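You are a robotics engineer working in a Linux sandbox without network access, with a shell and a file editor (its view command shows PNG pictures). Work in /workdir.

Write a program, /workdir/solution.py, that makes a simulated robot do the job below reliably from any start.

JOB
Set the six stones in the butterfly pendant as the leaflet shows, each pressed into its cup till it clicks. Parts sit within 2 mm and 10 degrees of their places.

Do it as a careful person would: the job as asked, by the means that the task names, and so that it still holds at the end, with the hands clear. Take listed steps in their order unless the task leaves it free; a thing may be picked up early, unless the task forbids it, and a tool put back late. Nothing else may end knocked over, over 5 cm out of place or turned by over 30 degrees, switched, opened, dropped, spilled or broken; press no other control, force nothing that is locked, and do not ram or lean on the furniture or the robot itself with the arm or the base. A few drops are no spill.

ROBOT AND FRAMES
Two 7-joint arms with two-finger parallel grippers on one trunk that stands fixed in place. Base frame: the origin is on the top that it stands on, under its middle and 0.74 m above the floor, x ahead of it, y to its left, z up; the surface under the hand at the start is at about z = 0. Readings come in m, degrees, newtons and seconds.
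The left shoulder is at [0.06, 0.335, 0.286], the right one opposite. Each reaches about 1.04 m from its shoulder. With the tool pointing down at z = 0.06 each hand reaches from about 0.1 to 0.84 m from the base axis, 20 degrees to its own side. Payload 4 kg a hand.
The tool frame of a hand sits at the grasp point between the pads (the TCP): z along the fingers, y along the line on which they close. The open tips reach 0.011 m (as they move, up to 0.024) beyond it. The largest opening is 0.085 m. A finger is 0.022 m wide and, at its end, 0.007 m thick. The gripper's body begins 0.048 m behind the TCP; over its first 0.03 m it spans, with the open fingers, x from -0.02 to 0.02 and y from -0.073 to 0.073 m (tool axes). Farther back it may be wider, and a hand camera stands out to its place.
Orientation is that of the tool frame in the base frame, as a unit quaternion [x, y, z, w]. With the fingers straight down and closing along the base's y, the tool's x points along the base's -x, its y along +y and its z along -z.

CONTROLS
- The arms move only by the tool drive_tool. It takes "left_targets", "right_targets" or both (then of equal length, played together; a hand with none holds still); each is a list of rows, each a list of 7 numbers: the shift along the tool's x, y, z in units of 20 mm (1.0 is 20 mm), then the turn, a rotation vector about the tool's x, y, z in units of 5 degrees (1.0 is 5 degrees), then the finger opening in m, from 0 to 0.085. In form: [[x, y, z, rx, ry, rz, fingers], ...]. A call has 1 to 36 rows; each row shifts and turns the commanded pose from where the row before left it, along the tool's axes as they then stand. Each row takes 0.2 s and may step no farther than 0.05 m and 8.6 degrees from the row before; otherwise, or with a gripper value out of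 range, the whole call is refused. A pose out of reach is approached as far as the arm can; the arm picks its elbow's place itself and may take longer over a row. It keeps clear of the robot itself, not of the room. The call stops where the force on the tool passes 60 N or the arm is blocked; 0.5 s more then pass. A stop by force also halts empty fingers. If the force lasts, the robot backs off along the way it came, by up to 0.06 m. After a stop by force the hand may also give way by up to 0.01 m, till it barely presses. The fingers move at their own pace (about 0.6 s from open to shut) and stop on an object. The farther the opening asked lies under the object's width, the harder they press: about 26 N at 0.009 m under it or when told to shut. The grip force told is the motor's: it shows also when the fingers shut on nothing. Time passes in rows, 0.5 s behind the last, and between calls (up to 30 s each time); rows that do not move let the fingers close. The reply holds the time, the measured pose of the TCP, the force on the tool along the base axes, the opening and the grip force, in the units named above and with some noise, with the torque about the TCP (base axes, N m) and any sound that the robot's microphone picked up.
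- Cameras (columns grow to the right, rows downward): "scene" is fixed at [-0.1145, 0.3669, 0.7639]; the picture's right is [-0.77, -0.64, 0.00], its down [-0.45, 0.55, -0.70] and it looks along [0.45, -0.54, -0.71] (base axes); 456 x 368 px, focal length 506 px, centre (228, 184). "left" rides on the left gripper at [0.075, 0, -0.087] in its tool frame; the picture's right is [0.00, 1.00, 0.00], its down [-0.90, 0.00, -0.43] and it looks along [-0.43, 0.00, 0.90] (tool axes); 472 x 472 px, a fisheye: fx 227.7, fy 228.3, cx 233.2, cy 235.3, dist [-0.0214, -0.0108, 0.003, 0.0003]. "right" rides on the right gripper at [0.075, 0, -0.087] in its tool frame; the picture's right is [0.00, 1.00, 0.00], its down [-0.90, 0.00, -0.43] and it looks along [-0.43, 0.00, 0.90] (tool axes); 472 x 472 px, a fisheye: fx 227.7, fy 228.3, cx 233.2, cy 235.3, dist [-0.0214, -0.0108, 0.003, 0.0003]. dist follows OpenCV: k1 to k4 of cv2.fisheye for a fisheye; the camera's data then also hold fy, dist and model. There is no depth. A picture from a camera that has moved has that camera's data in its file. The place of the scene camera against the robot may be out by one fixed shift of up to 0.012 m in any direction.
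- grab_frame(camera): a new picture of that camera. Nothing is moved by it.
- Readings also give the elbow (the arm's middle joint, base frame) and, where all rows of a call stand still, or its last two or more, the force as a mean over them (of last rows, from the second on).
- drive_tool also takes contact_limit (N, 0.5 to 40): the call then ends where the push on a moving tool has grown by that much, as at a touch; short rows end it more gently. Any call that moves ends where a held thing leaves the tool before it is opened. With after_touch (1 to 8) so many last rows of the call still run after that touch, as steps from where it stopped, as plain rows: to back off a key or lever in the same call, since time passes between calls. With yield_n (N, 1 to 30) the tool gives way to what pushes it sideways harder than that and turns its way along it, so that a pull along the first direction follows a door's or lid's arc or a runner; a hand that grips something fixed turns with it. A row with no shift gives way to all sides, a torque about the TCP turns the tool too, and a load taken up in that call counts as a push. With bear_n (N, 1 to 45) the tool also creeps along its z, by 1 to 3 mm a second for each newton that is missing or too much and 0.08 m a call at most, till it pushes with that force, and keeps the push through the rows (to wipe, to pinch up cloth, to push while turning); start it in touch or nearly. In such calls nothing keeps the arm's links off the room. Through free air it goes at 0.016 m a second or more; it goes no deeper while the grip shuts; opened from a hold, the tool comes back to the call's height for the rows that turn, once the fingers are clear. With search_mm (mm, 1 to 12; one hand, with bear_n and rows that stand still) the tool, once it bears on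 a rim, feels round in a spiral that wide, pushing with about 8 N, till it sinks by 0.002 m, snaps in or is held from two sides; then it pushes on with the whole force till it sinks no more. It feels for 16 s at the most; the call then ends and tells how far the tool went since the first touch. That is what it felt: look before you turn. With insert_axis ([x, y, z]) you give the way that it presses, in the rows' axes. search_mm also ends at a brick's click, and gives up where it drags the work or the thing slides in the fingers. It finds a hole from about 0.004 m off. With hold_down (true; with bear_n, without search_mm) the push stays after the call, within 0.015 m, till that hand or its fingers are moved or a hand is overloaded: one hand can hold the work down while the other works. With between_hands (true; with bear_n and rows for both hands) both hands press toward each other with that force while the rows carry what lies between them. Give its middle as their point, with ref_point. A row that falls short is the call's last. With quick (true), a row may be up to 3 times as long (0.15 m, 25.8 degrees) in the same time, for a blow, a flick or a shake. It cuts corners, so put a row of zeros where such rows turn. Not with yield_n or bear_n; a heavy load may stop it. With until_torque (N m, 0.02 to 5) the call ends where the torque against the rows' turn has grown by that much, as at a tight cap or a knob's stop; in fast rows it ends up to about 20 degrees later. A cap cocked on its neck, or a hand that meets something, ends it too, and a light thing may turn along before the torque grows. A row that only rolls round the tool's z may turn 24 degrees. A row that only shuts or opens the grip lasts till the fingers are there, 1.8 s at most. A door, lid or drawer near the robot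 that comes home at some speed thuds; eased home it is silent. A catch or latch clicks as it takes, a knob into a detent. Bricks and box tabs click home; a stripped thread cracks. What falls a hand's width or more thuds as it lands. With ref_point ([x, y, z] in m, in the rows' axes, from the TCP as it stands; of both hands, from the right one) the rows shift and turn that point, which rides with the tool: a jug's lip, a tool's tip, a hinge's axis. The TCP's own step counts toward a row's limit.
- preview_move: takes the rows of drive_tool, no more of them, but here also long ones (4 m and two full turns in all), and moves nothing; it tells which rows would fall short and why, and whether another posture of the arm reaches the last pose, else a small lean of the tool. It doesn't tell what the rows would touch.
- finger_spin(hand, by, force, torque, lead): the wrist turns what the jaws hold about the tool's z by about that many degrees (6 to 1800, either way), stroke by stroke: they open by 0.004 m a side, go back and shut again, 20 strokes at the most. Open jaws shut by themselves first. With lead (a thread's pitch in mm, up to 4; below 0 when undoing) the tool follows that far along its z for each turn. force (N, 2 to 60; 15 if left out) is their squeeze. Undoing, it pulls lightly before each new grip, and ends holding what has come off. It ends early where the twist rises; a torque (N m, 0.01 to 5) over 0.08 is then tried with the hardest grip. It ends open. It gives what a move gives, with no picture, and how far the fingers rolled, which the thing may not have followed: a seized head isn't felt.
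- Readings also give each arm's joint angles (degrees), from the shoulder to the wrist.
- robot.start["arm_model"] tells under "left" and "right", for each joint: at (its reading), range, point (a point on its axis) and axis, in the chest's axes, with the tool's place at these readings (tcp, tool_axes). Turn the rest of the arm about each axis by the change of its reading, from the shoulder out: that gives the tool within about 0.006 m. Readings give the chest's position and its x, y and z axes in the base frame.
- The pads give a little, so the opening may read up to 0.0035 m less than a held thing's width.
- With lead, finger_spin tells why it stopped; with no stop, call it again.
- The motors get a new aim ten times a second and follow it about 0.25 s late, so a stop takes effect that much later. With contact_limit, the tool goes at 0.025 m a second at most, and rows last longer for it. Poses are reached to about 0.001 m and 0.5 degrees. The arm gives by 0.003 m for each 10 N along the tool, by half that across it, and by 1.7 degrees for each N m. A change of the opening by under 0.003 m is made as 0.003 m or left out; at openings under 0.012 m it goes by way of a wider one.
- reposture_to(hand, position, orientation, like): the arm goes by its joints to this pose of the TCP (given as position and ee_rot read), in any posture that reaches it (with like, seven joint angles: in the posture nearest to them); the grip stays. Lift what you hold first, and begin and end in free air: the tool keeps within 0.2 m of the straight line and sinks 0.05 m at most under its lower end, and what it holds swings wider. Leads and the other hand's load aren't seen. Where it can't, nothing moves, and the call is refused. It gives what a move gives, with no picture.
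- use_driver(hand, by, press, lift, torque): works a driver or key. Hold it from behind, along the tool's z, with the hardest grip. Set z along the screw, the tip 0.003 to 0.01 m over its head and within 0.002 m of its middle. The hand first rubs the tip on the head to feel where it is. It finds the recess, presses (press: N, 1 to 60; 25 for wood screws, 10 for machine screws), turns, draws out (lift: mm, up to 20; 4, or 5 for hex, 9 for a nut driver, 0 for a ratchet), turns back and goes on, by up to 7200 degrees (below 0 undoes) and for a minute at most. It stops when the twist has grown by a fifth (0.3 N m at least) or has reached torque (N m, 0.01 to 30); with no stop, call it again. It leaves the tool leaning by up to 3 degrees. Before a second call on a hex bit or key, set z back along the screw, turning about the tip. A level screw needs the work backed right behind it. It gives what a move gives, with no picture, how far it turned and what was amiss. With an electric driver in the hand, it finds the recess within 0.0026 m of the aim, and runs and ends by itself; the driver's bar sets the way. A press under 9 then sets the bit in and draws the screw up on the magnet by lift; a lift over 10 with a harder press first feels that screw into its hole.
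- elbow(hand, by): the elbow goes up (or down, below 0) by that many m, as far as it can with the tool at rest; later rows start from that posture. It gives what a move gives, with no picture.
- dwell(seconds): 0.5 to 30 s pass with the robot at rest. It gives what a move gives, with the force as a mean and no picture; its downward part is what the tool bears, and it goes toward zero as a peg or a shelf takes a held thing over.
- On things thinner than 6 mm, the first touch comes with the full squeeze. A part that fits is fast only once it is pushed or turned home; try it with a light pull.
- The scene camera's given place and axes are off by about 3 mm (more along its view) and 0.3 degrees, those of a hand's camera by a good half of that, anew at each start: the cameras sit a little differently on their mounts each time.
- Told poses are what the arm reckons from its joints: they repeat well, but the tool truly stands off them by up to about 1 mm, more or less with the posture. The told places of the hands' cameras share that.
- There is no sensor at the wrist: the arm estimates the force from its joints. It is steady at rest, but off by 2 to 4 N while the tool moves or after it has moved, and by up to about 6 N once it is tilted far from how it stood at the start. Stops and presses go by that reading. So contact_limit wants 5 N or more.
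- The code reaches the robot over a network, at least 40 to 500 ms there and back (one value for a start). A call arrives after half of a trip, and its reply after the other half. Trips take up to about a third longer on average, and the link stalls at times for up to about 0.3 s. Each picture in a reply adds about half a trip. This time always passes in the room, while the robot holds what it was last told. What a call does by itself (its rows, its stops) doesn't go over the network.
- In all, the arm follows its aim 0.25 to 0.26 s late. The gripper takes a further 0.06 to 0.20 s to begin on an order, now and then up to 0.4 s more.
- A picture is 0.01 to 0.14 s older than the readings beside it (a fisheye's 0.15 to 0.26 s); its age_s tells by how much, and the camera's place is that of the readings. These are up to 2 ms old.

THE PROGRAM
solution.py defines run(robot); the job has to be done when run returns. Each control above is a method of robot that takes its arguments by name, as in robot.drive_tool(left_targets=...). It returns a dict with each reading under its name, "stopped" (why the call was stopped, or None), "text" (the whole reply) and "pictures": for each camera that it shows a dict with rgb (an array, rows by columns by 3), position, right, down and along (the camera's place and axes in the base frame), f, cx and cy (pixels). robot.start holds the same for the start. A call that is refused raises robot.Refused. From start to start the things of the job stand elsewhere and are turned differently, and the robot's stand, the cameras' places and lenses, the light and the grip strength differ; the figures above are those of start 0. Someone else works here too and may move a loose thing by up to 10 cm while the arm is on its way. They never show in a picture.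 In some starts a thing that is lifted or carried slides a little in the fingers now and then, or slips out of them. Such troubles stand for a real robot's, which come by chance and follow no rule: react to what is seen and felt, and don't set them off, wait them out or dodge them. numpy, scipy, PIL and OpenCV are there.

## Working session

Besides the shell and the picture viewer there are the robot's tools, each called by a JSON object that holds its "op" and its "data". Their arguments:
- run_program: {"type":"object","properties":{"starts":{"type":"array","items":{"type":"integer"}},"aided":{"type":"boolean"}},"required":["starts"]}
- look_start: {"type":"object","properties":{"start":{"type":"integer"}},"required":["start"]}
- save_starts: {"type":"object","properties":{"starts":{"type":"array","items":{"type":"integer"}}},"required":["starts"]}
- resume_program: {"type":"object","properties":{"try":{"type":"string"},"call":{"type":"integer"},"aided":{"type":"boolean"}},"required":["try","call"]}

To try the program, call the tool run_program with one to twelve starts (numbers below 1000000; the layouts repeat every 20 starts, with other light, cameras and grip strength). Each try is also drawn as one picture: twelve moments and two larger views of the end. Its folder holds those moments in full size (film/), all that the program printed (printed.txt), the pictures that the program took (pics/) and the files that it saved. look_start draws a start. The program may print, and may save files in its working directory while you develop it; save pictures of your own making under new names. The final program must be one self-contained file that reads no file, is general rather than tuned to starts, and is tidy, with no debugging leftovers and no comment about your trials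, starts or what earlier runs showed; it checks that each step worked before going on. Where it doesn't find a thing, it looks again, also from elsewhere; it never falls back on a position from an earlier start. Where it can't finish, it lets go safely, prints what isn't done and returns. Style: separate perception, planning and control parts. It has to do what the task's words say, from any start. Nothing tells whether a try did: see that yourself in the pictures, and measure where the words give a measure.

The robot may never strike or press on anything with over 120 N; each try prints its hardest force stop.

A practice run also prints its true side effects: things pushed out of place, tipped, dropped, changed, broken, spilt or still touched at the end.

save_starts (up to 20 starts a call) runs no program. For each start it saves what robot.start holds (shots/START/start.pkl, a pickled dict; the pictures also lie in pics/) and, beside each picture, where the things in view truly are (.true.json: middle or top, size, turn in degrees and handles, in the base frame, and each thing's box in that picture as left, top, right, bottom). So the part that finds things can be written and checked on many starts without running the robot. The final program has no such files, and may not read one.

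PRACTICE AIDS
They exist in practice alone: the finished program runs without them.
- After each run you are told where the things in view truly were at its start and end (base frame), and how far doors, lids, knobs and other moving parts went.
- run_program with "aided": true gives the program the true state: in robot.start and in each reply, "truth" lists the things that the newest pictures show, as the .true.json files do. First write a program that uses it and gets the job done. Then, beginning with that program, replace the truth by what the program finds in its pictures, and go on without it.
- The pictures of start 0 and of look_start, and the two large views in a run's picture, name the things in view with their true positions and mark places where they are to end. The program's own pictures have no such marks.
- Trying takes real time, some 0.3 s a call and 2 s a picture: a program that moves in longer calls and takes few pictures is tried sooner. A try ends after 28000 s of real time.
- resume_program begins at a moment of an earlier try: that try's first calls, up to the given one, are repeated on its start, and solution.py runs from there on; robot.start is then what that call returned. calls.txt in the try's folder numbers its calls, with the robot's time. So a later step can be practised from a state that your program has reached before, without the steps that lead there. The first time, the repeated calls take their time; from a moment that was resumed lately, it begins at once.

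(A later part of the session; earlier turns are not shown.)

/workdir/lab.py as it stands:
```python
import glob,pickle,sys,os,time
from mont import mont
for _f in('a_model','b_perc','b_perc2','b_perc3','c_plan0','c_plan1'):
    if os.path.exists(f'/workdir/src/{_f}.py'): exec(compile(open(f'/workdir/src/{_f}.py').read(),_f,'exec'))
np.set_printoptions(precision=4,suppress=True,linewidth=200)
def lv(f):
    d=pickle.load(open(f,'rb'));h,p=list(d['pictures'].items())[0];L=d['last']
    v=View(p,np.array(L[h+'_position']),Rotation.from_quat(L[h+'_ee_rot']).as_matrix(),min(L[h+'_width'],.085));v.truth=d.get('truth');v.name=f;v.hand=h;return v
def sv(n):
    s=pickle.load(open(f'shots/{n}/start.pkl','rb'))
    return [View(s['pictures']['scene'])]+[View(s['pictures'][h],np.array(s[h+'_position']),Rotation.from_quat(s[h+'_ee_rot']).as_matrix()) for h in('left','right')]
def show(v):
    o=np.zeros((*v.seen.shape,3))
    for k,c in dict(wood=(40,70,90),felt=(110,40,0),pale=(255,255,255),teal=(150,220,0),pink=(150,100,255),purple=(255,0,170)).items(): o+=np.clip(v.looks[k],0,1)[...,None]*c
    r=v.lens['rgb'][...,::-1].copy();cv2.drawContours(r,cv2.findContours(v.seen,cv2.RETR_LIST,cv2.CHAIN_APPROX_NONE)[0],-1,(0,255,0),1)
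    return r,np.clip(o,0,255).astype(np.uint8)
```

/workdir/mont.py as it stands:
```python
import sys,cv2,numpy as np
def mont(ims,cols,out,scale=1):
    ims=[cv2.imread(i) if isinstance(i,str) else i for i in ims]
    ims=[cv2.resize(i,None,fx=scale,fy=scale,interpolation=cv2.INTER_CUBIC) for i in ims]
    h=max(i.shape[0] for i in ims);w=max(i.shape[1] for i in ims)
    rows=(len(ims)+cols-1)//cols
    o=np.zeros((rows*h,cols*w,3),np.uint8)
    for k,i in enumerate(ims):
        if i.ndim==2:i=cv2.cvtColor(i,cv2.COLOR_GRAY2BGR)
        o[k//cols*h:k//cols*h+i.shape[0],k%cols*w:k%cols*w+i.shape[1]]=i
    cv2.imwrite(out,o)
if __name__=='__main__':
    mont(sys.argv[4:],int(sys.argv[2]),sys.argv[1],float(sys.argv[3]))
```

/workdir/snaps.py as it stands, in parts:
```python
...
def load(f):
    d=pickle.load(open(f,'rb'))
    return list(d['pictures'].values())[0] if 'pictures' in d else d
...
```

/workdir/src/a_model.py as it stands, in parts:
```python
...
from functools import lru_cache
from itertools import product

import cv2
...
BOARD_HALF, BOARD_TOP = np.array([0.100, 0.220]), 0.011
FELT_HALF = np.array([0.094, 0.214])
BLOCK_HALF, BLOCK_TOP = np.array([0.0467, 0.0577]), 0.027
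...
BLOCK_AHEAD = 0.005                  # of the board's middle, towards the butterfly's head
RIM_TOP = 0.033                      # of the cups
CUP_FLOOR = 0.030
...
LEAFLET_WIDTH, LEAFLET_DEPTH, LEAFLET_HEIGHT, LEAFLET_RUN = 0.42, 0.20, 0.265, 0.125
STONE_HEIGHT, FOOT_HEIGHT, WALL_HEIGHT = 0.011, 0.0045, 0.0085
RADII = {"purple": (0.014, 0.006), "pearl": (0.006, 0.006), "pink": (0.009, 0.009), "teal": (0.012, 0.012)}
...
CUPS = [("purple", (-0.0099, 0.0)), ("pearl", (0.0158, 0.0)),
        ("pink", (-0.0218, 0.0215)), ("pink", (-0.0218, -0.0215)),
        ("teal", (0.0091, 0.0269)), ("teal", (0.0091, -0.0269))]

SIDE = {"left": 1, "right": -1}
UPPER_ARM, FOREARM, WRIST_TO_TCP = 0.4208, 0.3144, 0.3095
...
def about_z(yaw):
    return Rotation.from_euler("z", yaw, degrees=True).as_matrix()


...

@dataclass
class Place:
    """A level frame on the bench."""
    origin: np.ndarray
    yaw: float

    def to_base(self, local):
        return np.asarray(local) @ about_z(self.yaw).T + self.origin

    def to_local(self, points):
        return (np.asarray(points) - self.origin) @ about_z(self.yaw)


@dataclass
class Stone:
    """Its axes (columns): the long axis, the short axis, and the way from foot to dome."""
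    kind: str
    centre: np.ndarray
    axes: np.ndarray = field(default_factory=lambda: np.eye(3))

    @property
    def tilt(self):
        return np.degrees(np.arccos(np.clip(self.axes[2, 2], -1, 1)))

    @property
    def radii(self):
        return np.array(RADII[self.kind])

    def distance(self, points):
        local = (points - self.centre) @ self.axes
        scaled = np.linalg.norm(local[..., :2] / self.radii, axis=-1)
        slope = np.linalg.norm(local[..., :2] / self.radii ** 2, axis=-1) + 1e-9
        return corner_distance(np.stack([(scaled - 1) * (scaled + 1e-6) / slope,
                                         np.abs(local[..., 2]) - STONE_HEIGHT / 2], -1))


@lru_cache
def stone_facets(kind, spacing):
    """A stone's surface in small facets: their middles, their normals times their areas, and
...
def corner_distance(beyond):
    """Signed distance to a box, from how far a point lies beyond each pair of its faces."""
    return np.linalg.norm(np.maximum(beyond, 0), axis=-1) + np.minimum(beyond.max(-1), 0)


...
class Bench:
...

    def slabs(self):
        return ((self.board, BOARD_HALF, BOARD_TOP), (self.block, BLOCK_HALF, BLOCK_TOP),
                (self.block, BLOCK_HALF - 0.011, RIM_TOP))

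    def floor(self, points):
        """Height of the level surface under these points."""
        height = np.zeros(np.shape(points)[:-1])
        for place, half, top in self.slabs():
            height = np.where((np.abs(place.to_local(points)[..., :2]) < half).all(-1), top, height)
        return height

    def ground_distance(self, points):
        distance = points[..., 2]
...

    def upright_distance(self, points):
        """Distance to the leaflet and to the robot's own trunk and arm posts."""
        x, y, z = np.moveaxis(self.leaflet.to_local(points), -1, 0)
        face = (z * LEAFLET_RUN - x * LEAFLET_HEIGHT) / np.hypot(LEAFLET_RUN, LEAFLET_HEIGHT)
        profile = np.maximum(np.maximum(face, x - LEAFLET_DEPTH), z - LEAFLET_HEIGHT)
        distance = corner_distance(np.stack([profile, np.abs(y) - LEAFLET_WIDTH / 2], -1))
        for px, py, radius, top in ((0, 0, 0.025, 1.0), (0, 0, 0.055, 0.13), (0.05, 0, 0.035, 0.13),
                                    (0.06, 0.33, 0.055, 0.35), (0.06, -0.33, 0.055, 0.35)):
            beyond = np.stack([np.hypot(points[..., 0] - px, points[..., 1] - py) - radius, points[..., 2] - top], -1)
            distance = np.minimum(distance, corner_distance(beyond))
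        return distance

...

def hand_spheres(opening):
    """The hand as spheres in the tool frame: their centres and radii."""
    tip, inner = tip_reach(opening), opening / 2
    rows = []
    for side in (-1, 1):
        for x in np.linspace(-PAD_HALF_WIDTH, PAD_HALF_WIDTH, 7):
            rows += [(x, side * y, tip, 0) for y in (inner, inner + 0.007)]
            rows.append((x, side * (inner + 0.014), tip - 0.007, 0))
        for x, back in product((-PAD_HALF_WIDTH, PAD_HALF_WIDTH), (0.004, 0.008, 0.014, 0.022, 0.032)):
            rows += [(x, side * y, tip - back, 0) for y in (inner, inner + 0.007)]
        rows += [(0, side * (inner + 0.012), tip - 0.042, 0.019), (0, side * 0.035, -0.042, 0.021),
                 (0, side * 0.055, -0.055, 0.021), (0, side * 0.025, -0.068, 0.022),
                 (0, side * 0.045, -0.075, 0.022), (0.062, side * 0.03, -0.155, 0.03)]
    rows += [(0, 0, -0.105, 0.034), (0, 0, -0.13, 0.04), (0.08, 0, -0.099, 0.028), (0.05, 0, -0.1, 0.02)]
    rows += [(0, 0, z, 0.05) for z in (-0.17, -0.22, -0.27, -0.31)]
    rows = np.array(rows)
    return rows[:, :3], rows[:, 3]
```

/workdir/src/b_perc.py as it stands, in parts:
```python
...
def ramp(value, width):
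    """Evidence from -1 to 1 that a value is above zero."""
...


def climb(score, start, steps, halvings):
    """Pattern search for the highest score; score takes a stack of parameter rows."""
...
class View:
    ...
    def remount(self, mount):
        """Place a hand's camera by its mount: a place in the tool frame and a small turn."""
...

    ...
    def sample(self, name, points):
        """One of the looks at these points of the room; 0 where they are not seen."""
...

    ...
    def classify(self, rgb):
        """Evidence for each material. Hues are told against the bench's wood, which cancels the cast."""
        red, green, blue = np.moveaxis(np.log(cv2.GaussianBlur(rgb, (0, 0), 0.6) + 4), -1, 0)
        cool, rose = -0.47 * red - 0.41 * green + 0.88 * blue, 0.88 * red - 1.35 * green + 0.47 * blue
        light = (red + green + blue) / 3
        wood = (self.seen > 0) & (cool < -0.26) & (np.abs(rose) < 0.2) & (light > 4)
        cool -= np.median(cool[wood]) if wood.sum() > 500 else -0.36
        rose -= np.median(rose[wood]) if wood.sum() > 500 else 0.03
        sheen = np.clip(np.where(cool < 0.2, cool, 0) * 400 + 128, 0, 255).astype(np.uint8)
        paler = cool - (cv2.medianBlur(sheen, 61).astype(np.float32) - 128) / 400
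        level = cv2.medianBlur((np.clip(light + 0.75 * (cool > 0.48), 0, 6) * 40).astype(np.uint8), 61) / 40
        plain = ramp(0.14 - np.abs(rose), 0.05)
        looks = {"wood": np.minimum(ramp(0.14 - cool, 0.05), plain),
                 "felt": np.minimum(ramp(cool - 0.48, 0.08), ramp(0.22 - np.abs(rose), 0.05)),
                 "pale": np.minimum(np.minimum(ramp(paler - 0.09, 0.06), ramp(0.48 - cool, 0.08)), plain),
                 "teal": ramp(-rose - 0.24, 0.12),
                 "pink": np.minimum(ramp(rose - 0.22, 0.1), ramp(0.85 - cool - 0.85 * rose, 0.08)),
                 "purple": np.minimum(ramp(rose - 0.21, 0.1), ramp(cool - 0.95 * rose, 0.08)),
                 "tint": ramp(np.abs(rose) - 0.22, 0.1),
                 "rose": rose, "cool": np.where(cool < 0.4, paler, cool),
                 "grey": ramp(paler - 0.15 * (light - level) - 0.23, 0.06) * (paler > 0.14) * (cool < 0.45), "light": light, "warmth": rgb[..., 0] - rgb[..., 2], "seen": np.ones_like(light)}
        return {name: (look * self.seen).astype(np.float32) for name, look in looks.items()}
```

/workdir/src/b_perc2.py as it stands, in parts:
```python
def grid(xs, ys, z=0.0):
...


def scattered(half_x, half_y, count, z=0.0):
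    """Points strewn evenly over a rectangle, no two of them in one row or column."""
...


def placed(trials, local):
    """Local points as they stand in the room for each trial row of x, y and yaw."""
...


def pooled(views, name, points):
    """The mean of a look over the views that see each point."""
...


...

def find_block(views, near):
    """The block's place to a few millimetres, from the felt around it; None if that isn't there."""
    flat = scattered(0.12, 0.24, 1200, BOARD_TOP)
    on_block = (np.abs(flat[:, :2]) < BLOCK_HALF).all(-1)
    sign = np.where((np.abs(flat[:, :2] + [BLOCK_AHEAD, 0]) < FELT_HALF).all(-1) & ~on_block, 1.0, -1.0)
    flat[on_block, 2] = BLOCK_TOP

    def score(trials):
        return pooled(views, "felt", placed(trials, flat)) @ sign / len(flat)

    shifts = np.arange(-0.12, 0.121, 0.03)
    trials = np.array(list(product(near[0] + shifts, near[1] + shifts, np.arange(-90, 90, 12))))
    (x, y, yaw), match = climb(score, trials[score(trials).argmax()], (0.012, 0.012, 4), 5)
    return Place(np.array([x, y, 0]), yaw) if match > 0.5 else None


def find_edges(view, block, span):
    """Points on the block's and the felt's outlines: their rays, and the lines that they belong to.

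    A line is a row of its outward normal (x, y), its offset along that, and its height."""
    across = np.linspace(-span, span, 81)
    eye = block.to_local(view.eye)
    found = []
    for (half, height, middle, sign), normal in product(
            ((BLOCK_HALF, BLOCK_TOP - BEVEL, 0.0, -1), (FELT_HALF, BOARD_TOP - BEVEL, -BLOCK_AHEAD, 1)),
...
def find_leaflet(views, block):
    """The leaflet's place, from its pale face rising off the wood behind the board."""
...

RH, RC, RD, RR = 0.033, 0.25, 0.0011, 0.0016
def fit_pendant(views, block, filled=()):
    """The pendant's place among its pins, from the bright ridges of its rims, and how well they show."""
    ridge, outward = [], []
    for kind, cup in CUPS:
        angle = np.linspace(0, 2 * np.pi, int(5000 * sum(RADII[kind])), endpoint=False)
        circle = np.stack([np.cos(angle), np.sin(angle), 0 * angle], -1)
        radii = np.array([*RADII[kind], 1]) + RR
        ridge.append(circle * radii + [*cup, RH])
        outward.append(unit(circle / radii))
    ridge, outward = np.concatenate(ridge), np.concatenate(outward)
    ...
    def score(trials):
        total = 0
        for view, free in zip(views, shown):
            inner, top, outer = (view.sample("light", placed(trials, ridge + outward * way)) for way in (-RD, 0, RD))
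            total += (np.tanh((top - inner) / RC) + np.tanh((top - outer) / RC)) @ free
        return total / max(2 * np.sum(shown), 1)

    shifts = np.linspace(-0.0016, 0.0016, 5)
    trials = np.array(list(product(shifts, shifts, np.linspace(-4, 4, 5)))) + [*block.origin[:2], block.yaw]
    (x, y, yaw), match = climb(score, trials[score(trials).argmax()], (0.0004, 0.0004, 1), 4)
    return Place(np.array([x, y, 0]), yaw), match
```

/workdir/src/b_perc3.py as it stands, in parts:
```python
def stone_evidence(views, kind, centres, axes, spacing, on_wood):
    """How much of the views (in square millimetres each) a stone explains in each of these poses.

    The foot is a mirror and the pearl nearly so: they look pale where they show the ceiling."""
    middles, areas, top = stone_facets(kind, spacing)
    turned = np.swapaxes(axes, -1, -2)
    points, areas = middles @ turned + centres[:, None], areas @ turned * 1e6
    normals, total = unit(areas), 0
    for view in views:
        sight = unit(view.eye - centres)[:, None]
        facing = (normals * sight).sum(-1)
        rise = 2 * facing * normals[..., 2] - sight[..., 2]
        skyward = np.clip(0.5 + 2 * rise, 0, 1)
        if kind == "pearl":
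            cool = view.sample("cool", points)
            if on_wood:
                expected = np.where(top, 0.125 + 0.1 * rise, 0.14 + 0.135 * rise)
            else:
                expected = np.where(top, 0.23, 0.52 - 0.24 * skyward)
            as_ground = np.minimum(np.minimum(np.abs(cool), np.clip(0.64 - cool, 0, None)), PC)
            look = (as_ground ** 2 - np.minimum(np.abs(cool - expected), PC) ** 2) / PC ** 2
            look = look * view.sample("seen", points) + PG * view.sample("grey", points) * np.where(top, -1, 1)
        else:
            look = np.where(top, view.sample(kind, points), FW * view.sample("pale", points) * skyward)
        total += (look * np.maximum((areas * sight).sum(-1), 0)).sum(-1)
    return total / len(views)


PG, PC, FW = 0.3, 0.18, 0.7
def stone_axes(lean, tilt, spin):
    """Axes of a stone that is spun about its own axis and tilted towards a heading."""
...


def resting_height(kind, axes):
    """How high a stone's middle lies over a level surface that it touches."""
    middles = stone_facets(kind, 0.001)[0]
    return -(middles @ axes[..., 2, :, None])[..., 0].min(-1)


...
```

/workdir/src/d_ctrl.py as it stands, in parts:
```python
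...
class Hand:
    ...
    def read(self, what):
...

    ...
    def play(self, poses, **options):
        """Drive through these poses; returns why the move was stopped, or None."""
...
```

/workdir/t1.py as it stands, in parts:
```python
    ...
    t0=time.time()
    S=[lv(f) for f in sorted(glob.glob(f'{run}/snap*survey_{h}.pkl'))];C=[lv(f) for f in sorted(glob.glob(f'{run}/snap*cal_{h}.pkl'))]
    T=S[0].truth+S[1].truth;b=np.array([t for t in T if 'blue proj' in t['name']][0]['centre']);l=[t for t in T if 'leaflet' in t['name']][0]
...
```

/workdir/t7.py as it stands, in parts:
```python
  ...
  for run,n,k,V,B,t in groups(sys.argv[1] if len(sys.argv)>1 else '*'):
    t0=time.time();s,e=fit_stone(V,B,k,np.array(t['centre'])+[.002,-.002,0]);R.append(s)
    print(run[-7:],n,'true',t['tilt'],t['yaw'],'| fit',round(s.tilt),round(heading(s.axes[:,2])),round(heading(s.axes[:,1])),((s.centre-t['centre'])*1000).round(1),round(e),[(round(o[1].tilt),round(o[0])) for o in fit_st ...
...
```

```bash
cd /workdir && python3 - <<'EOF'
s=open('src/a_model.py').read()
s=s.replace('''    def distance(self, points):
        local = (points - self.centre) @ self.axes''','''    @property
    def oval(self):
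        return self.radii[0] != self.radii[1]

    def distance(self, points):
        local = (points - self.centre) @ self.axes''')
s=s.replace('''@lru_cache
def stone_facets''','''def stone_extent(kind, way):
    """How far a stone reaches from its middle along directions given in its own axes."""
    across, along = np.linalg.norm(way[..., :2] * RADII[kind], axis=-1), way[..., 2]
    dome = (WALL_HEIGHT - STONE_HEIGHT / 2) * along + np.hypot(across, (STONE_HEIGHT - WALL_HEIGHT) * along)
    return np.where(along > 0, dome, across - STONE_HEIGHT / 2 * along)


def resting_height(kind, axes):
    """How high a stone's middle lies over a level surface that it touches."""
    return stone_extent(kind, -axes[..., 2, :])


@lru_cache
def stone_facets''')
a=s.index("@dataclass\nclass Bench");b=s.index("    def slabs(self)")
s=s[:a]+'''@dataclass
class Bench:
    """What is known of the things on the bench."""
    block: Place
    leaflet: Place                   # middle of its front foot, x pointing behind it
    play: Place = field(default_factory=lambda: Place(np.zeros(3), 0.0))    # of the pendant on the block
    loose: list = field(default_factory=list)
    filled: list = field(default_factory=list)                              # numbers of cups

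    @property
    def board(self):
        return Place(self.block.to_base([-BLOCK_AHEAD, 0, 0]), self.block.yaw)

    @property
    def pendant(self):
        return Place(self.block.to_base(self.play.origin), self.block.yaw + self.play.yaw)

    def stone_in_cup(self, cup):
        kind, place = CUPS[cup]
        return Stone(kind, self.pendant.to_base([*place, CUP_FLOOR + STONE_HEIGHT / 2]), about_z(self.pendant.yaw))

    def stones(self, but=None):
        return [stone for stone in self.loose if stone is not but] + [self.stone_in_cup(cup) for cup in self.filled]

    def on_block(self, points, margin=0.0):
        return (np.abs(self.block.to_local(points)[..., :2]) < BLOCK_HALF + margin).all(-1)

'''+s[b:]
a=s.index("    def upright_distance");b=s.index("def hand_spheres")
s=s[:a]+'''    def leaflet_distance(self, points):
        x, y, z = np.moveaxis(self.leaflet.to_local(points), -1, 0)
        face = (z * LEAFLET_RUN - x * LEAFLET_HEIGHT) / np.hypot(LEAFLET_RUN, LEAFLET_HEIGHT)
        profile = np.maximum(np.maximum(face, x - LEAFLET_DEPTH), z - LEAFLET_HEIGHT)
        return corner_distance(np.stack([profile, np.abs(y) - LEAFLET_WIDTH / 2], -1))

    def tall_distance(self, points):
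        """Distance to the leaflet, to the robot's own posts and to the limits of the working space."""
        x, y, z = np.moveaxis(points - self.block.origin, -1, 0)
        distance = np.minimum(self.leaflet_distance(points), WORK_SPACE[1] - np.abs(y))
        distance = np.minimum(distance, corner_distance(np.stack([WORK_SPACE[0] - x, z - WORK_SPACE[2]], -1)))
        for px, py, radius, top in POSTS:
            beyond = np.stack([np.hypot(points[..., 0] - px, points[..., 1] - py) - radius, z - top], -1)
            distance = np.minimum(distance, corner_distance(beyond))
        return distance

    def distance(self, points, but=None):
        """Distance to everything but one stone; tall things count as a little nearer."""
        distance = np.minimum(self.ground_distance(points), self.tall_distance(points) - 0.004)
        for stone in self.stones(but):
            near = np.abs(points - stone.centre).max(-1) < 0.07
            distance[near] = np.minimum(distance[near], stone.distance(points[near]))
        return distance


@lru_cache
'''+s[b:]
s=s.replace("SIDE = {","""# From the block: other things may stand this far behind it, up to this height; the arms keep this near sideways.
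WORK_SPACE = (0.21, 0.58, 0.10)
# The robot's trunk and arm posts: x, y, radius and height.
POSTS = ((0, 0, 0.025, 1.0), (0, 0, 0.055, 0.13), (0.05, 0, 0.035, 0.13),
         (0.06, 0.33, 0.055, 0.35), (0.06, -0.33, 0.055, 0.35))

SIDE = {""")
open('src/a_model.py','w').write(s)

s=open('src/b_perc2.py').read()
s=s.replace("RH, RC, RD, RR = 0.033, 0.25, 0.0011, 0.0016\n","").replace("+ RR","+ 0.0016").replace("RH]","RIM_TOP]").replace("/ RC","/ 0.25")
s=s.replace("""            inner, top, outer = (view.sample("light", placed(trials, ridge + outward * way)) for way in (-RD, 0, RD))""","""            inner, top, outer = (view.sample("light", placed(trials, ridge + outward * way))
                                 for way in (-0.0011, 0, 0.0011))""")
s=s.replace("    return Place(np.array([x, y, 0]), yaw), match\n","    return Place(block.to_local([x, y, 0]), yaw - block.yaw), match\n")
s=s.replace("The pendant's place among its pins, from","The pendant's place on the block, from")
a=s.index("def find_block");b=s.index("def find_edges")
s=s[:a]+'''def felt_match(views, trials):
    """How well the felt shows where it should for each trial place of the block, from -1 to 1."""
    flat = scattered(0.12, 0.24, 1200, BOARD_TOP)
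    on_block = (np.abs(flat[:, :2]) < BLOCK_HALF).all(-1)
    sign = np.where((np.abs(flat[:, :2] + [BLOCK_AHEAD, 0]) < FELT_HALF).all(-1) & ~on_block, 1.0, -1.0)
    flat[on_block, 2] = BLOCK_TOP
    points = placed(trials, flat)
    return pooled(views, "felt", points) @ sign / np.maximum(pooled(views, "seen", points).sum(-1), 600)


def find_block(views, near):
    """The block's place to a few millimetres, from the felt around it; None if that isn't there."""
    shifts = np.arange(-0.12, 0.121, 0.03)
    trials = np.array(list(product(near[0] + shifts, near[1] + shifts, np.arange(-90, 90, 12))))
    start = trials[felt_match(views, trials).argmax()]
    (x, y, yaw), match = climb(lambda rows: felt_match(views, rows), start, (0.012, 0.012, 4), 5)
    return Place(np.array([x, y, 0]), yaw) if match > 0.7 else None


'''+s[b:]
open('src/b_perc2.py','w').write(s)

s=open('src/b_perc3.py').read()
a=s.index("def resting_height");
s=s[:a]+'''def refine_stone(views, bench, stone, steps, spacing, halvings):
    """Shift and turn a stone by such steps (x, y, z; degrees about them) to fit the views.

    Where its height is free, it has to stay in touch with what it lies on."""
    on_wood = stone.centre[2] - resting_height(stone.kind, stone.axes) < BOARD_TOP / 2
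    slack = 0.0035 if bench.on_block(stone.centre) else 0.0005

    def poses(trials):
        return trials[:, :3], Rotation.from_rotvec(trials[:, 3:], degrees=True).as_matrix() @ stone.axes

    def score(trials):
        centres, axes = poses(trials)
        value = stone_evidence(views, stone.kind, centres, axes, spacing, on_wood)
        if steps[2] > 0:
            points = stone_facets(stone.kind, 0.002)[0] @ np.swapaxes(axes, -1, -2) + centres[:, None]
            gap = np.abs(bench.ground_distance(points).min(-1))
            value -= 50 * face_area(stone.kind) * np.clip(gap - slack, 0, None)
        return value

    best, value = climb(score, [*stone.centre, 0, 0, 0], steps, halvings)
    centres, axes = poses(best[None])
    return value, Stone(stone.kind, centres[0], axes[0])


def face_area(kind):
    return np.pi * np.prod(RADII[kind]) * 1e6


def fit_stone(views, bench, kind, near):
    """The evidence for a stone of this kind near a point, and the pose that explains the views best.

    On open ground it stands, lies on its side or is upside down; by a step or a stone it may lean."""
    oval = Stone(kind, near).oval
    levels = np.unique(bench.floor(near + scattered(1, 1, 100) * max(RADII[kind])))
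    levels = np.union1d(levels, [CUP_FLOOR] if levels[-1] == RIM_TOP else [])
    propped = len(levels) > 1 or any(0.008 < np.linalg.norm(other.centre - near) < max(RADII[kind]) + other.radii[0]
                                     for other in bench.stones())
    shifts = grid(*[np.linspace(-0.006, 0.006, 5)] * 2).reshape(-1, 3)

    def best_of(leans, tilts, spins, level, free):
        rough = []
        for axes in stone_axes(*np.array(list(product(leans, tilts, spins)), float).T):
            centres = shifts + [*near[:2], level + resting_height(kind, axes)]
            scores = stone_evidence(views, kind, centres, axes[None], 0.002, level == 0)
            rough.append((scores.max(), Stone(kind, centres[scores.argmax()], axes)))
        steps = np.array([0.001, 0.001, 0.001 * free, 6 * free, 6 * free, 6 * (len(leans) > 1)])
        closer = [refine_stone(views, bench, stone, steps, 0.002, 2)
                  for _, stone in sorted(rough, key=itemgetter(0))[-4:]]
        return max(closer, key=itemgetter(0)) + (steps, 0.94 if free else 1)

    compass = range(0, 360, 30)
    options = [best_of(compass if tilt == 90 else compass[:6 if oval else 1], [tilt], [90], level, False)
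               for level, tilt in product(levels, (0, 90, 180))]
    if propped:
        options.append(best_of(compass, (25, 55, 135), (0, 45, 90, 135) if oval else [0], levels[0], True))
    finals = []
    for _, stone, steps, trust in sorted(options, key=itemgetter(0))[-3:]:
        value, stone = refine_stone(views, bench, stone, steps / 3, 0.001, 3)
        finals.append((value * trust, stone))
    fit_stone.last = finals
    return max(finals, key=itemgetter(0))


def views_of(views, bench, point, count):
    """The nearest views that have a point in free sight."""
    def shows(view):
        line = point + np.linspace(0.1, 0.9, 20)[:, None] * (view.eye - point)
        return view.sample("seen", point[None, None])[0, 0] > 0.99 and bench.tall_distance(line).min() > 0
    return sorted(filter(shows, views), key=lambda view: np.linalg.norm(view.eye - point))[:count]


def identify(views, bench, kinds, near):
    """The stone of one of these kinds that lies near a point, or None."""
    views = views_of(views, bench, near, 3)
    if not views:
        return None
    value, stone = max((fit_stone(views, bench, kind, near) for kind in kinds), key=itemgetter(0))
    identify.last = value / face_area(stone.kind)
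    return stone if value > 0.2 * face_area(stone.kind) else None


def spot_stones(views, bench):
    """All loose stones that the views show."""
    cell = 0.0015
    x, y, _ = bench.block.origin
    points = grid(np.arange(0, x + WORK_SPACE[0], cell), y + np.arange(-0.45, 0.45, cell))
    points[..., 2] = bench.floor(points) + 0.008
    searched = bench.tall_distance(points) > 0.003
    for cup in bench.filled:
        searched &= bench.stone_in_cup(cup).distance(points) > 0.001
    ring = np.hypot(*np.indices((33, 33)) - 16)
    ring = ((ring > 13) & (ring < 16.5)).astype(np.float32)
    stones = []
    for look in ("teal", "purple", "pink", "pale"):
        strength = np.zeros(points.shape[:2], np.float32)
        for view in views:
            patch = cv2.morphologyEx(view.sample(look, points), cv2.MORPH_OPEN, np.ones((3, 3), np.uint8))
            patch = cv2.GaussianBlur(np.maximum(patch, 0) * searched, (0, 0), 0.004 / cell)
            if look == "pale":
                ground = np.maximum(view.sample("wood", points), view.sample("felt", points))
                patch *= (cv2.filter2D(ground, -1, ring / ring.sum()) > 0.1) & ~bench.on_block(points, 0.004)
            strength = np.maximum(strength, patch)
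        peaks = np.argwhere((strength == ndimage.maximum_filter(strength, 13)) & (strength > 0.2))
        for peak in sorted(map(tuple, peaks), key=lambda peak: -strength[peak])[:10]:
            if all(other.distance(points[peak]) > 0.003 for other in stones + bench.stones()):
                stone = identify(views, bench, list(RADII) if look == "pale" else [look], points[peak])
                spot_stones.log.append((look, points[peak].round(3).tolist(), round(float(strength[peak]), 2), stone and stone.kind, round(identify.last, 2)))
                if stone and all(other.distance(stone.centre) > 0.002 for other in stones + bench.stones()):
                    stones.append(stone)
    return stones
spot_stones.log = []
identify.last = 0
'''
open('src/b_perc3.py','w').write(s)
s=open('src/a_model.py').read()
s=s.replace("from itertools import product","from itertools import product\nfrom operator import attrgetter, itemgetter")
open('src/a_model.py','w').write(s)
EOF
cat > t10.py <<'EOF'
from lab import *
CAL=pickle.load(open('cal.pkl','rb'))
for (run,h),(o,yaw,m) in CAL.items():
    S=[lv(f).remount(m) for f in sorted(glob.glob(f'{run}/snap*survey_{h}.pkl'))];B=Place(o,yaw)
    bench=Bench(B,find_leaflet(S,B));t0=time.time();spot_stones.log.clear();R=spot_stones(S,bench)
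    T={tuple(t['centre']):t for v in S for t in v.truth if 'stone' in t['name']};o=''
    for c,t in T.items():
        k=t['name'].split()[0].replace('cream','pearl');s=min(R,key=lambda s:np.linalg.norm(s.centre-c));d=np.linalg.norm(s.centre-c)*1000
        o+=f" {k[:3]}{t['tilt']}:{d:.0f}mm/{s.tilt:.0f}" if d<8 and s.kind==k else f' MISS {k}{c}'
    print(run[-7:],h[0],len(R),o,round(time.time()-t0,1),'minev',min(l[4] for l in spot_stones.log if l[3]),[l for l in spot_stones.log if not l[3]])
EOF
python3 t10.py
```

```text
_start6 r 11  pur0:1mm/0 pea90:1mm/0 tea0:1mm/0 tea180:1mm/180 pin0:1mm/0 pin0:1mm/0 8.7 minev 0.3 [('pale', [0.537, 0.109, 0.008], 0.8, None, np.float64(-0.35)), ('pale', [0.332, 0.139, 0.019], 0.53, None, np.float64(-0.21)), ('pale', [0.414, -0.268, 0.019], 0.5, None, np.float64(-0.14)), ('pale', [0.315, 0.139, 0.019], 0.49, None, np.float64(-0.26))]
_start6 l 12  pur0:1mm/0 pea90:1mm/0 tea0:1mm/0 tea180:1mm/180 pin0:1mm/0 pin0:1mm/0 8.6 minev 0.29 [('pale', [0.536, 0.108, 0.008], 0.84, None, np.float64(0.16)), ('pale', [0.333, 0.139, 0.019], 0.53, None, np.float64(-0.25))]
start13 r 11  pur90:2mm/90 pea0:1mm/90 tea0:1mm/0 tea0:1mm/0 pin0:1mm/0 pin0:1mm/0 10.0 minev 0.34 [('pale', [0.296, 0.289, 0.019], 0.53, None, np.float64(-0.22)), ('pale', [0.204, 0.289, 0.019], 0.53, None, np.float64(-0.24)), ('pale', [0.231, 0.289, 0.019], 0.52, None, np.float64(-0.22)), ('pale', [0.146, 0.288, 0.019], 0.52, None, np.float64(-0.24))]
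start13 l 13  pur90:2mm/90 pea0:1mm/0 tea0:1mm/0 tea0:1mm/0 pin0:1mm/0 pin0:1mm/0 9.5 minev 0.33 [('teal', [0.444, -0.132, 0.008], 0.33, None, np.float64(0.94)), ('pale', [0.212, 0.291, 0.019], 0.47, None, np.float64(-0.3)), ('pale', [0.232, 0.289, 0.019], 0.46, None, np.float64(-0.3))]
start14 r 11  pur0:1mm/0 pea0:1mm/0 tea0:1mm/0 tea53:2mm/53 pin0:1mm/0 pin0:1mm/0 11.4 minev 0.3 [('pale', [0.534, 0.166, 0.008], 0.87, None, np.float64(0.0)), ('pale', [0.333, 0.14, 0.019], 0.52, None, np.float64(-0.2)), ('pale', [0.31, 0.14, 0.019], 0.49, None, np.float64(-0.3)), ('pale', [0.402, 0.14, 0.019], 0.48, None, np.float64(-0.22))]
start14 l 11  pur0:2mm/0 pea0:2mm/0 tea0:2mm/0 tea53:2mm/53 pin0:1mm/0 pin0:2mm/0 10.9 minev 0.31 [('pale', [0.536, 0.17, 0.008], 0.84, None, np.float64(0.0)), ('pale', [0.399, 0.142, 0.019], 0.57, None, np.float64(-0.15)), ('pale', [0.333, 0.14, 0.019], 0.54, None, np.float64(-0.2)), ('pale', [0.315, 0.14, 0.019], 0.53, None, np.float64(-0.25)), ('pale', [0.408, -0.266, 0.019], 0.5, None, np.float64(-0.21))]
start15 r 9  pur0:1mm/0 pea0:1mm/180 tea0:1mm/0 tea0:1mm/0 MISS pink(0.121, 0.046, 0.01) pin0:1mm/0 6.1 minev 0.34 [('pink', [0.12, 0.047, 0.008], 0.6, None, np.float64(0.2)), ('pale', [0.04, -0.443, 0.008], 0.96, None, np.float64(0.51)), ('pale', [0.436, 0.235, 0.008], 0.87, None, np.float64(0.51)), ('pale', [0.297, 0.14, 0.019], 0.59, None, np.float64(-0.08))]
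start15 l 10  pur0:1mm/0 pea0:1mm/90 tea0:1mm/0 tea0:2mm/0 pin60:3mm/90 pin0:2mm/0 6.9 minev 0.21 [('pale', [0.046, -0.431, 0.008], 0.96, None, np.float64(0.21)), ('pale', [0.297, 0.139, 0.019], 0.62, None, np.float64(-0.03)), ('pale', [0.204, 0.139, 0.019], 0.55, None, np.float64(-0.23))]
start17 r 10  pur0:1mm/0 pea0:2mm/0 tea180:1mm/180 tea0:1mm/0 pin0:1mm/0 pin0:1mm/0 10.4 minev 0.34 [('pink', [0.484, 0.329, 0.008], 0.35, None, np.float64(1.0)), ('pale', [0.348, 0.241, 0.019], 0.52, None, np.float64(-0.21)), ('pale', [0.262, 0.239, 0.019], 0.48, None, np.float64(-0.33))]
start17 l 10  pur0:1mm/0 pea0:3mm/0 tea180:1mm/180 tea0:1mm/0 pin0:1mm/0 pin0:1mm/0 9.9 minev 0.36 [('pale', [0.351, 0.239, 0.019], 0.57, None, np.float64(-0.15)), ('pale', [0.261, 0.239, 0.019], 0.57, None, np.float64(-0.23))]
start18 r 11  pur0:1mm/0 pea90:1mm/0 tea0:1mm/0 tea0:1mm/0 pin0:1mm/0 pin0:1mm/0 8.8 minev 0.38 [('pale', [0.486, 0.171, 0.008], 0.82, None, np.float64(-0.38)), ('pale', [0.347, 0.189, 0.019], 0.49, None, np.float64(-0.28)), ('pale', [0.284, 0.189, 0.019], 0.46, None, np.float64(-0.29))]
start18 l 10  pur0:1mm/0 pea90:1mm/0 tea0:1mm/0 tea0:1mm/0 pin0:1mm/0 pin0:1mm/0 8.2 minev 0.4 [('pale', [0.486, 0.171, 0.008], 0.82, None, np.float64(-0.33)), ('pale', [0.28, 0.189, 0.019], 0.51, None, np.float64(-0.22)), ('pale', [0.255, 0.189, 0.019], 0.51, None, np.float64(-0.28)), ('pale', [0.348, 0.189, 0.019], 0.5, None, np.float64(-0.23))]
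_start4 r 10  pur0:1mm/0 pea0:1mm/0 tea39:1mm/40 tea35:1mm/36 MISS pink(0.305, 0.313, 0.01) pin0:1mm/0 8.9 minev 0.38 [('pink', [0.304, 0.314, 0.008], 0.75, None, np.float64(0.13)), ('pale', [0.536, 0.247, 0.008], 0.83, None, np.float64(0.11)), ('pale', [0.399, 0.29, 0.019], 0.54, None, np.float64(-0.15)), ('pale', [0.334, 0.289, 0.019], 0.5, None, np.float64(-0.2))]
_start4 l 10  pur0:1mm/0 pea0:1mm/0 tea39:1mm/40 tea35:1mm/90 MISS pink(0.305, 0.313, 0.01) pin0:1mm/0 9.6 minev 0.37 [('pink', [0.306, 0.315, 0.008], 0.73, None, np.float64(0.12)), ('pale', [0.537, 0.249, 0.008], 0.81, None, np.float64(0.14)), ('pale', [0.398, 0.291, 0.019], 0.55, None, np.float64(-0.16)), ('pale', [0.332, 0.291, 0.019], 0.52, None, np.float64(-0.21))]
```

```bash
cd /workdir && python3 - <<'EOF'
s=open('src/b_perc.py').read()
a=s.index("        looks = {");b=s.index("        return {name:")
s=s[:a]+'''        wood = np.minimum(ramp(0.14 - cool, 0.05), plain)
        felt = np.minimum(ramp(cool - 0.48, 0.08), ramp(0.22 - np.abs(rose), 0.05))
        pure = (ndimage.maximum_filter(wood, 7) < 0.9) | (ndimage.maximum_filter(felt, 7) < 0.9)
        pale = np.minimum(np.minimum(ramp(paler - 0.09, 0.06), ramp(0.48 - cool, 0.08)), plain)
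        looks = {"wood": wood, "felt": felt, "pale": np.where(pure, pale, np.minimum(pale, 0)),
                 "teal": ramp(-rose - 0.24, 0.12),
                 "pink": np.minimum(ramp(rose - 0.22, 0.1), ramp(0.85 - cool - 0.85 * rose, 0.08)),
                 "purple": np.minimum(ramp(rose - 0.21, 0.1), ramp(cool - 0.95 * rose, 0.08)),
                 "tint": ramp(np.abs(rose) - 0.22, 0.1),
                 "grey": ramp(paler - 0.15 * (light - level) - 0.23, 0.06) * (paler > 0.14) * (cool < 0.45) * pure,
                 "rose": rose, "cool": np.where(cool < 0.4, paler, cool), "pure": pure & (plain > -1),
                 "light": light, "warmth": rgb[..., 0] - rgb[..., 2], "seen": 1}
'''+s[b:]
open('src/b_perc.py','w').write(s)
s=open('src/b_perc3.py').read()
s=s.replace('look * view.sample("seen", points) + PG','look * view.sample("pure", points) + PG')
s=s.replace("return stone if value > 0.2 * face_area(stone.kind) else None",'return stone if value > (0.25 if stone.kind == "pearl" or stone.tilt > 135 else 0.05) * face_area(stone.kind) else None')
s=s.replace("round(identify.last, 2)","round(float(identify.last), 2)")
open('src/b_perc3.py','w').write(s)
EOF
sed -i "s/'minev',min(l\[4\] for l in spot_stones.log if l\[3\]),/[(l[3],l[2],l[4]) for l in spot_stones.log if l[3] and l[0]=='pale'],/" t10.py; python3 t10.py; python3 t7.py pearl
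```

```text
_start6 r 11  pur0:1mm/0 pea90:1mm/0 tea0:1mm/0 tea180:1mm/180 pin0:1mm/0 pin0:1mm/0 10.7 [('teal', 0.99, 0.37), ('teal', 0.86, 0.92), ('pearl', 0.61, 0.83), ('teal', 0.53, 0.41), ('teal', 0.49, 0.41), ('teal', 0.47, 0.4), ('teal', 0.46, 0.41), ('teal', 0.46, 0.4), ('teal', 0.45, 0.41)] [('pale', [0.537, 0.109, 0.008], 0.8, None, -0.35)]
_start6 l 11  pur0:1mm/0 pea90:1mm/0 tea0:1mm/0 tea180:1mm/180 pin0:1mm/0 pin0:1mm/0 9.8 [('teal', 0.99, 0.37), ('teal', 0.88, 0.92), ('pearl', 0.64, 0.85), ('teal', 0.56, 0.41), ('teal', 0.55, 0.41), ('teal', 0.53, 0.41), ('teal', 0.52, 0.44), ('teal', 0.52, 0.41)] [('pale', [0.536, 0.108, 0.008], 0.84, None, 0.16)]
start13 r 13  pur90:2mm/90 pea0:1mm/90 tea0:1mm/0 tea0:1mm/0 pin0:1mm/0 pin0:1mm/0 12.7 [('teal', 0.87, 0.91), ('pearl', 0.63, 0.89), ('teal', 0.57, 0.37), ('pink', 0.53, 0.58), ('teal', 0.53, 0.34), ('teal', 0.49, 0.36), ('teal', 0.45, 0.4), ('teal', 0.37, 0.46), ('teal', 0.35, 0.54)] []
start13 l 14  pur90:2mm/90 pea0:1mm/90 tea0:1mm/0 tea0:1mm/0 pin0:1mm/0 pin0:1mm/0 12.3 [('teal', 0.86, 0.9), ('pearl', 0.59, 0.84), ('teal', 0.53, 0.37), ('pink', 0.51, 0.62), ('teal', 0.49, 0.33), ('teal', 0.49, 0.34), ('teal', 0.47, 0.41), ('teal', 0.45, 0.36), ('teal', 0.38, 0.54)] [('teal', [0.444, -0.132, 0.008], 0.33, None, 0.94)]
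start14 r 14  pur0:1mm/0 pea0:1mm/0 tea0:1mm/0 tea53:2mm/53 pin0:1mm/0 pin0:1mm/0 14.8 [('teal', 0.55, 0.3), ('pearl', 0.55, 0.83), ('teal', 0.49, 0.38), ('pink', 0.48, 0.57), ('teal', 0.47, 0.38), ('teal', 0.46, 0.4), ('teal', 0.45, 0.42), ('teal', 0.34, 0.43), ('teal', 0.32, 0.55)] [('pale', [0.534, 0.166, 0.008], 0.87, None, 0.0)]
start14 l 13  pur0:2mm/0 pea0:2mm/0 tea0:2mm/0 tea53:2mm/53 pin0:1mm/0 pin0:2mm/0 12.0 [('pink', 0.59, 0.57), ('pearl', 0.52, 0.8), ('teal', 0.49, 0.35), ('teal', 0.48, 0.39), ('teal', 0.48, 0.4), ('teal', 0.43, 0.41), ('teal', 0.37, 0.38), ('teal', 0.32, 0.44)] [('pale', [0.536, 0.17, 0.008], 0.84, None, 0.0)]
start15 r 12  pur0:1mm/0 pea0:1mm/180 tea0:1mm/0 tea0:1mm/0 pin60:4mm/90 pin0:1mm/0 7.4 [('teal', 0.83, 0.34), ('pearl', 0.8, 1.02), ('teal', 0.59, 0.38), ('teal', 0.53, 0.42), ('teal', 0.53, 0.42), ('teal', 0.52, 0.43), ('pink', 0.49, 0.54)] [('pale', [0.04, -0.443, 0.008], 0.96, None, 0.51), ('pale', [0.436, 0.235, 0.008], 0.87, None, 0.51)]
start15 l 12  pur0:1mm/0 pea0:1mm/90 tea0:1mm/0 tea0:2mm/0 pin60:3mm/90 pin0:2mm/0 8.6 [('teal', 0.88, 0.8), ('teal', 0.86, 0.34), ('pearl', 0.83, 1.04), ('teal', 0.7, 0.4), ('teal', 0.63, 0.38), ('teal', 0.51, 0.43), ('teal', 0.5, 0.37), ('teal', 0.49, 0.38)] [('pale', [0.046, -0.431, 0.008], 0.96, None, 0.21)]
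start17 r 12  pur0:1mm/0 pea0:2mm/0 tea180:1mm/180 tea0:1mm/0 pin0:1mm/0 pin0:1mm/0 14.4 [('teal', 0.99, 0.41), ('pearl', 0.85, 0.79), ('teal', 0.83, 0.36), ('teal', 0.6, 0.36), ('pearl', 0.59, 0.83), ('teal', 0.56, 0.38), ('teal', 0.48, 0.34), ('teal', 0.38, 0.54), ('teal', 0.35, 0.33)] [('pink', [0.484, 0.329, 0.008], 0.35, None, 1.0)]
start17 l 11  pur0:1mm/0 pea0:3mm/0 tea180:1mm/180 tea0:1mm/0 pin0:1mm/0 pin0:1mm/0 11.8 [('teal', 0.99, 0.42), ('pearl', 0.85, 0.82), ('teal', 0.81, 0.36), ('pearl', 0.64, 0.89), ('teal', 0.55, 0.38), ('pink', 0.53, 0.6), ('teal', 0.52, 0.32)] [('pale', [0.438, 0.31, 0.008], 0.47, None, 0.24)]
start18 r 13  pur0:1mm/0 pea90:1mm/0 tea0:1mm/0 tea0:1mm/0 pin0:1mm/0 pin0:1mm/0 12.5 [('pearl', 0.61, 0.87), ('teal', 0.52, 0.42), ('teal', 0.49, 0.41), ('pink', 0.47, 0.46), ('teal', 0.46, 0.38), ('teal', 0.42, 0.45), ('pink', 0.4, 0.89), ('teal', 0.28, 0.55)] [('pale', [0.486, 0.171, 0.008], 0.82, None, -0.38)]
start18 l 13  pur0:1mm/0 pea90:1mm/0 tea0:1mm/0 tea0:1mm/0 pin0:1mm/0 pin0:1mm/0 10.1 [('pearl', 0.6, 0.85), ('teal', 0.53, 0.42), ('pink', 0.49, 0.9), ('teal', 0.48, 0.4), ('teal', 0.47, 0.4), ('teal', 0.46, 0.37), ('teal', 0.37, 0.44), ('pink', 0.36, 0.89)] [('pale', [0.486, 0.171, 0.008], 0.82, None, -0.33)]
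_start4 r 13  pur0:1mm/0 pea0:1mm/0 tea39:1mm/40 tea35:1mm/36 pin54:6mm/90 pin0:1mm/0 8.0 [('pearl', 0.77, 1.04), ('teal', 0.52, 0.4), ('teal', 0.52, 0.43), ('teal', 0.49, 0.38), ('pink', 0.42, 0.89), ('pearl', 0.37, 1.04), ('teal', 0.35, 0.45)] [('pale', [0.536, 0.247, 0.008], 0.83, None, 0.11)]
_start4 l 11  pur0:1mm/0 pea0:1mm/0 tea39:1mm/40 tea35:1mm/90 pin54:6mm/90 pin0:1mm/0 8.9 [('pearl', 0.79, 1.11), ('teal', 0.57, 0.4), ('teal', 0.51, 0.4), ('teal', 0.5, 0.42), ('pink', 0.49, 0.92), ('teal', 0.48, 0.4), ('teal', 0.44, 0.37), ('teal', 0.43, 0.44)] [('pale', [0.537, 0.249, 0.008], 0.81, None, 0.14)]Traceback (most recent call last):
  File "/workdir/t7.py", line 27, in <module>
    print(run[-7:],n,'true',t['tilt'],t['yaw'],'| fit',round(s.tilt),round(heading(s.axes[:,2])),round(heading(s.axes[:,1])),((s.centre-t['centre'])*1000).round(1),round(e),[(round(o[1].tilt),round(o[0])) for o in fit_stone.last],round(time.time()-t0,1))
                                                             ^^^^^^
AttributeError: 'numpy.float64' object has no attribute 'tilt'
```

```bash
cd /workdir && sed -i 's/s,e=fit_stone/e,s=fit_stone/' t7.py && python3 - <<'EOF'
from t7 import *
run,h='runs/008_start18','right';o,yaw,m=CAL[run,h]
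S=[lv(f).remount(m) for f in sorted(glob.glob(f'{run}/snap*survey_{h}.pkl'))];B=Place(o,yaw)
bench=Bench(B,find_leaflet(S,B));R=spot_stones(S,bench)
for l in spot_stones.log: print(l)
for s in R: print(s.kind,s.centre,round(s.tilt))
X=[show(v) for v in S];mont([x[1][60:330] for x in X],2,'v/a.png',2)
EOF
```

```text
('teal', [0.376, -0.187, 0.019], 0.99, 'teal', 0.81)
('teal', [0.291, -0.102, 0.019], 0.98, 'teal', 0.92)
('purple', [0.375, 0.174, 0.019], 0.86, 'purple', 0.72)
('pink', [0.195, -0.22, 0.019], 0.94, 'pink', 0.88)
('pink', [0.184, 0.153, 0.019], 0.92, 'pink', 0.94)
('pink', [0.192, -0.238, 0.008], 0.76, 'pink', 0.88)
('pink', [0.476, 0.138, 0.008], 0.31, 'pink', 0.44)
('pale', [0.486, 0.171, 0.008], 0.82, None, -0.38)
('pale', [0.153, -0.075, 0.008], 0.61, 'pearl', 0.87)
('pale', [0.442, -0.033, 0.008], 0.52, 'teal', 0.42)
('pale', [0.43, 0.051, 0.008], 0.49, 'teal', 0.41)
('pale', [0.489, -0.297, 0.008], 0.47, 'pink', 0.46)
('pale', [0.453, -0.112, 0.008], 0.46, 'teal', 0.38)
('pale', [0.438, -0.006, 0.008], 0.42, 'teal', 0.45)
('pale', [0.473, -0.276, 0.008], 0.4, 'pink', 0.89)
('pale', [0.321, 0.048, 0.019], 0.28, 'teal', 0.55)
teal [ 0.374  -0.1866  0.0165] 0
teal [ 0.2911 -0.0993  0.0165] 0
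purple [0.3738 0.1733 0.0165] 0
pink [ 0.1939 -0.2231  0.0165] 0
pink [0.1835 0.1521 0.0165] 0
pink [0.4276 0.1161 0.0055] 180
pearl [ 0.1521 -0.0746  0.0055] 0
teal [ 0.451  -0.0471  0.0055] 180
teal [0.4384 0.0575 0.0055] 180
pink [ 0.5224 -0.292   0.0055] 180
teal [ 0.4605 -0.1117  0.0055] 180
pink [ 0.5027 -0.2644  0.009 ] 90
teal [0.2617 0.0012 0.0165] 180
```

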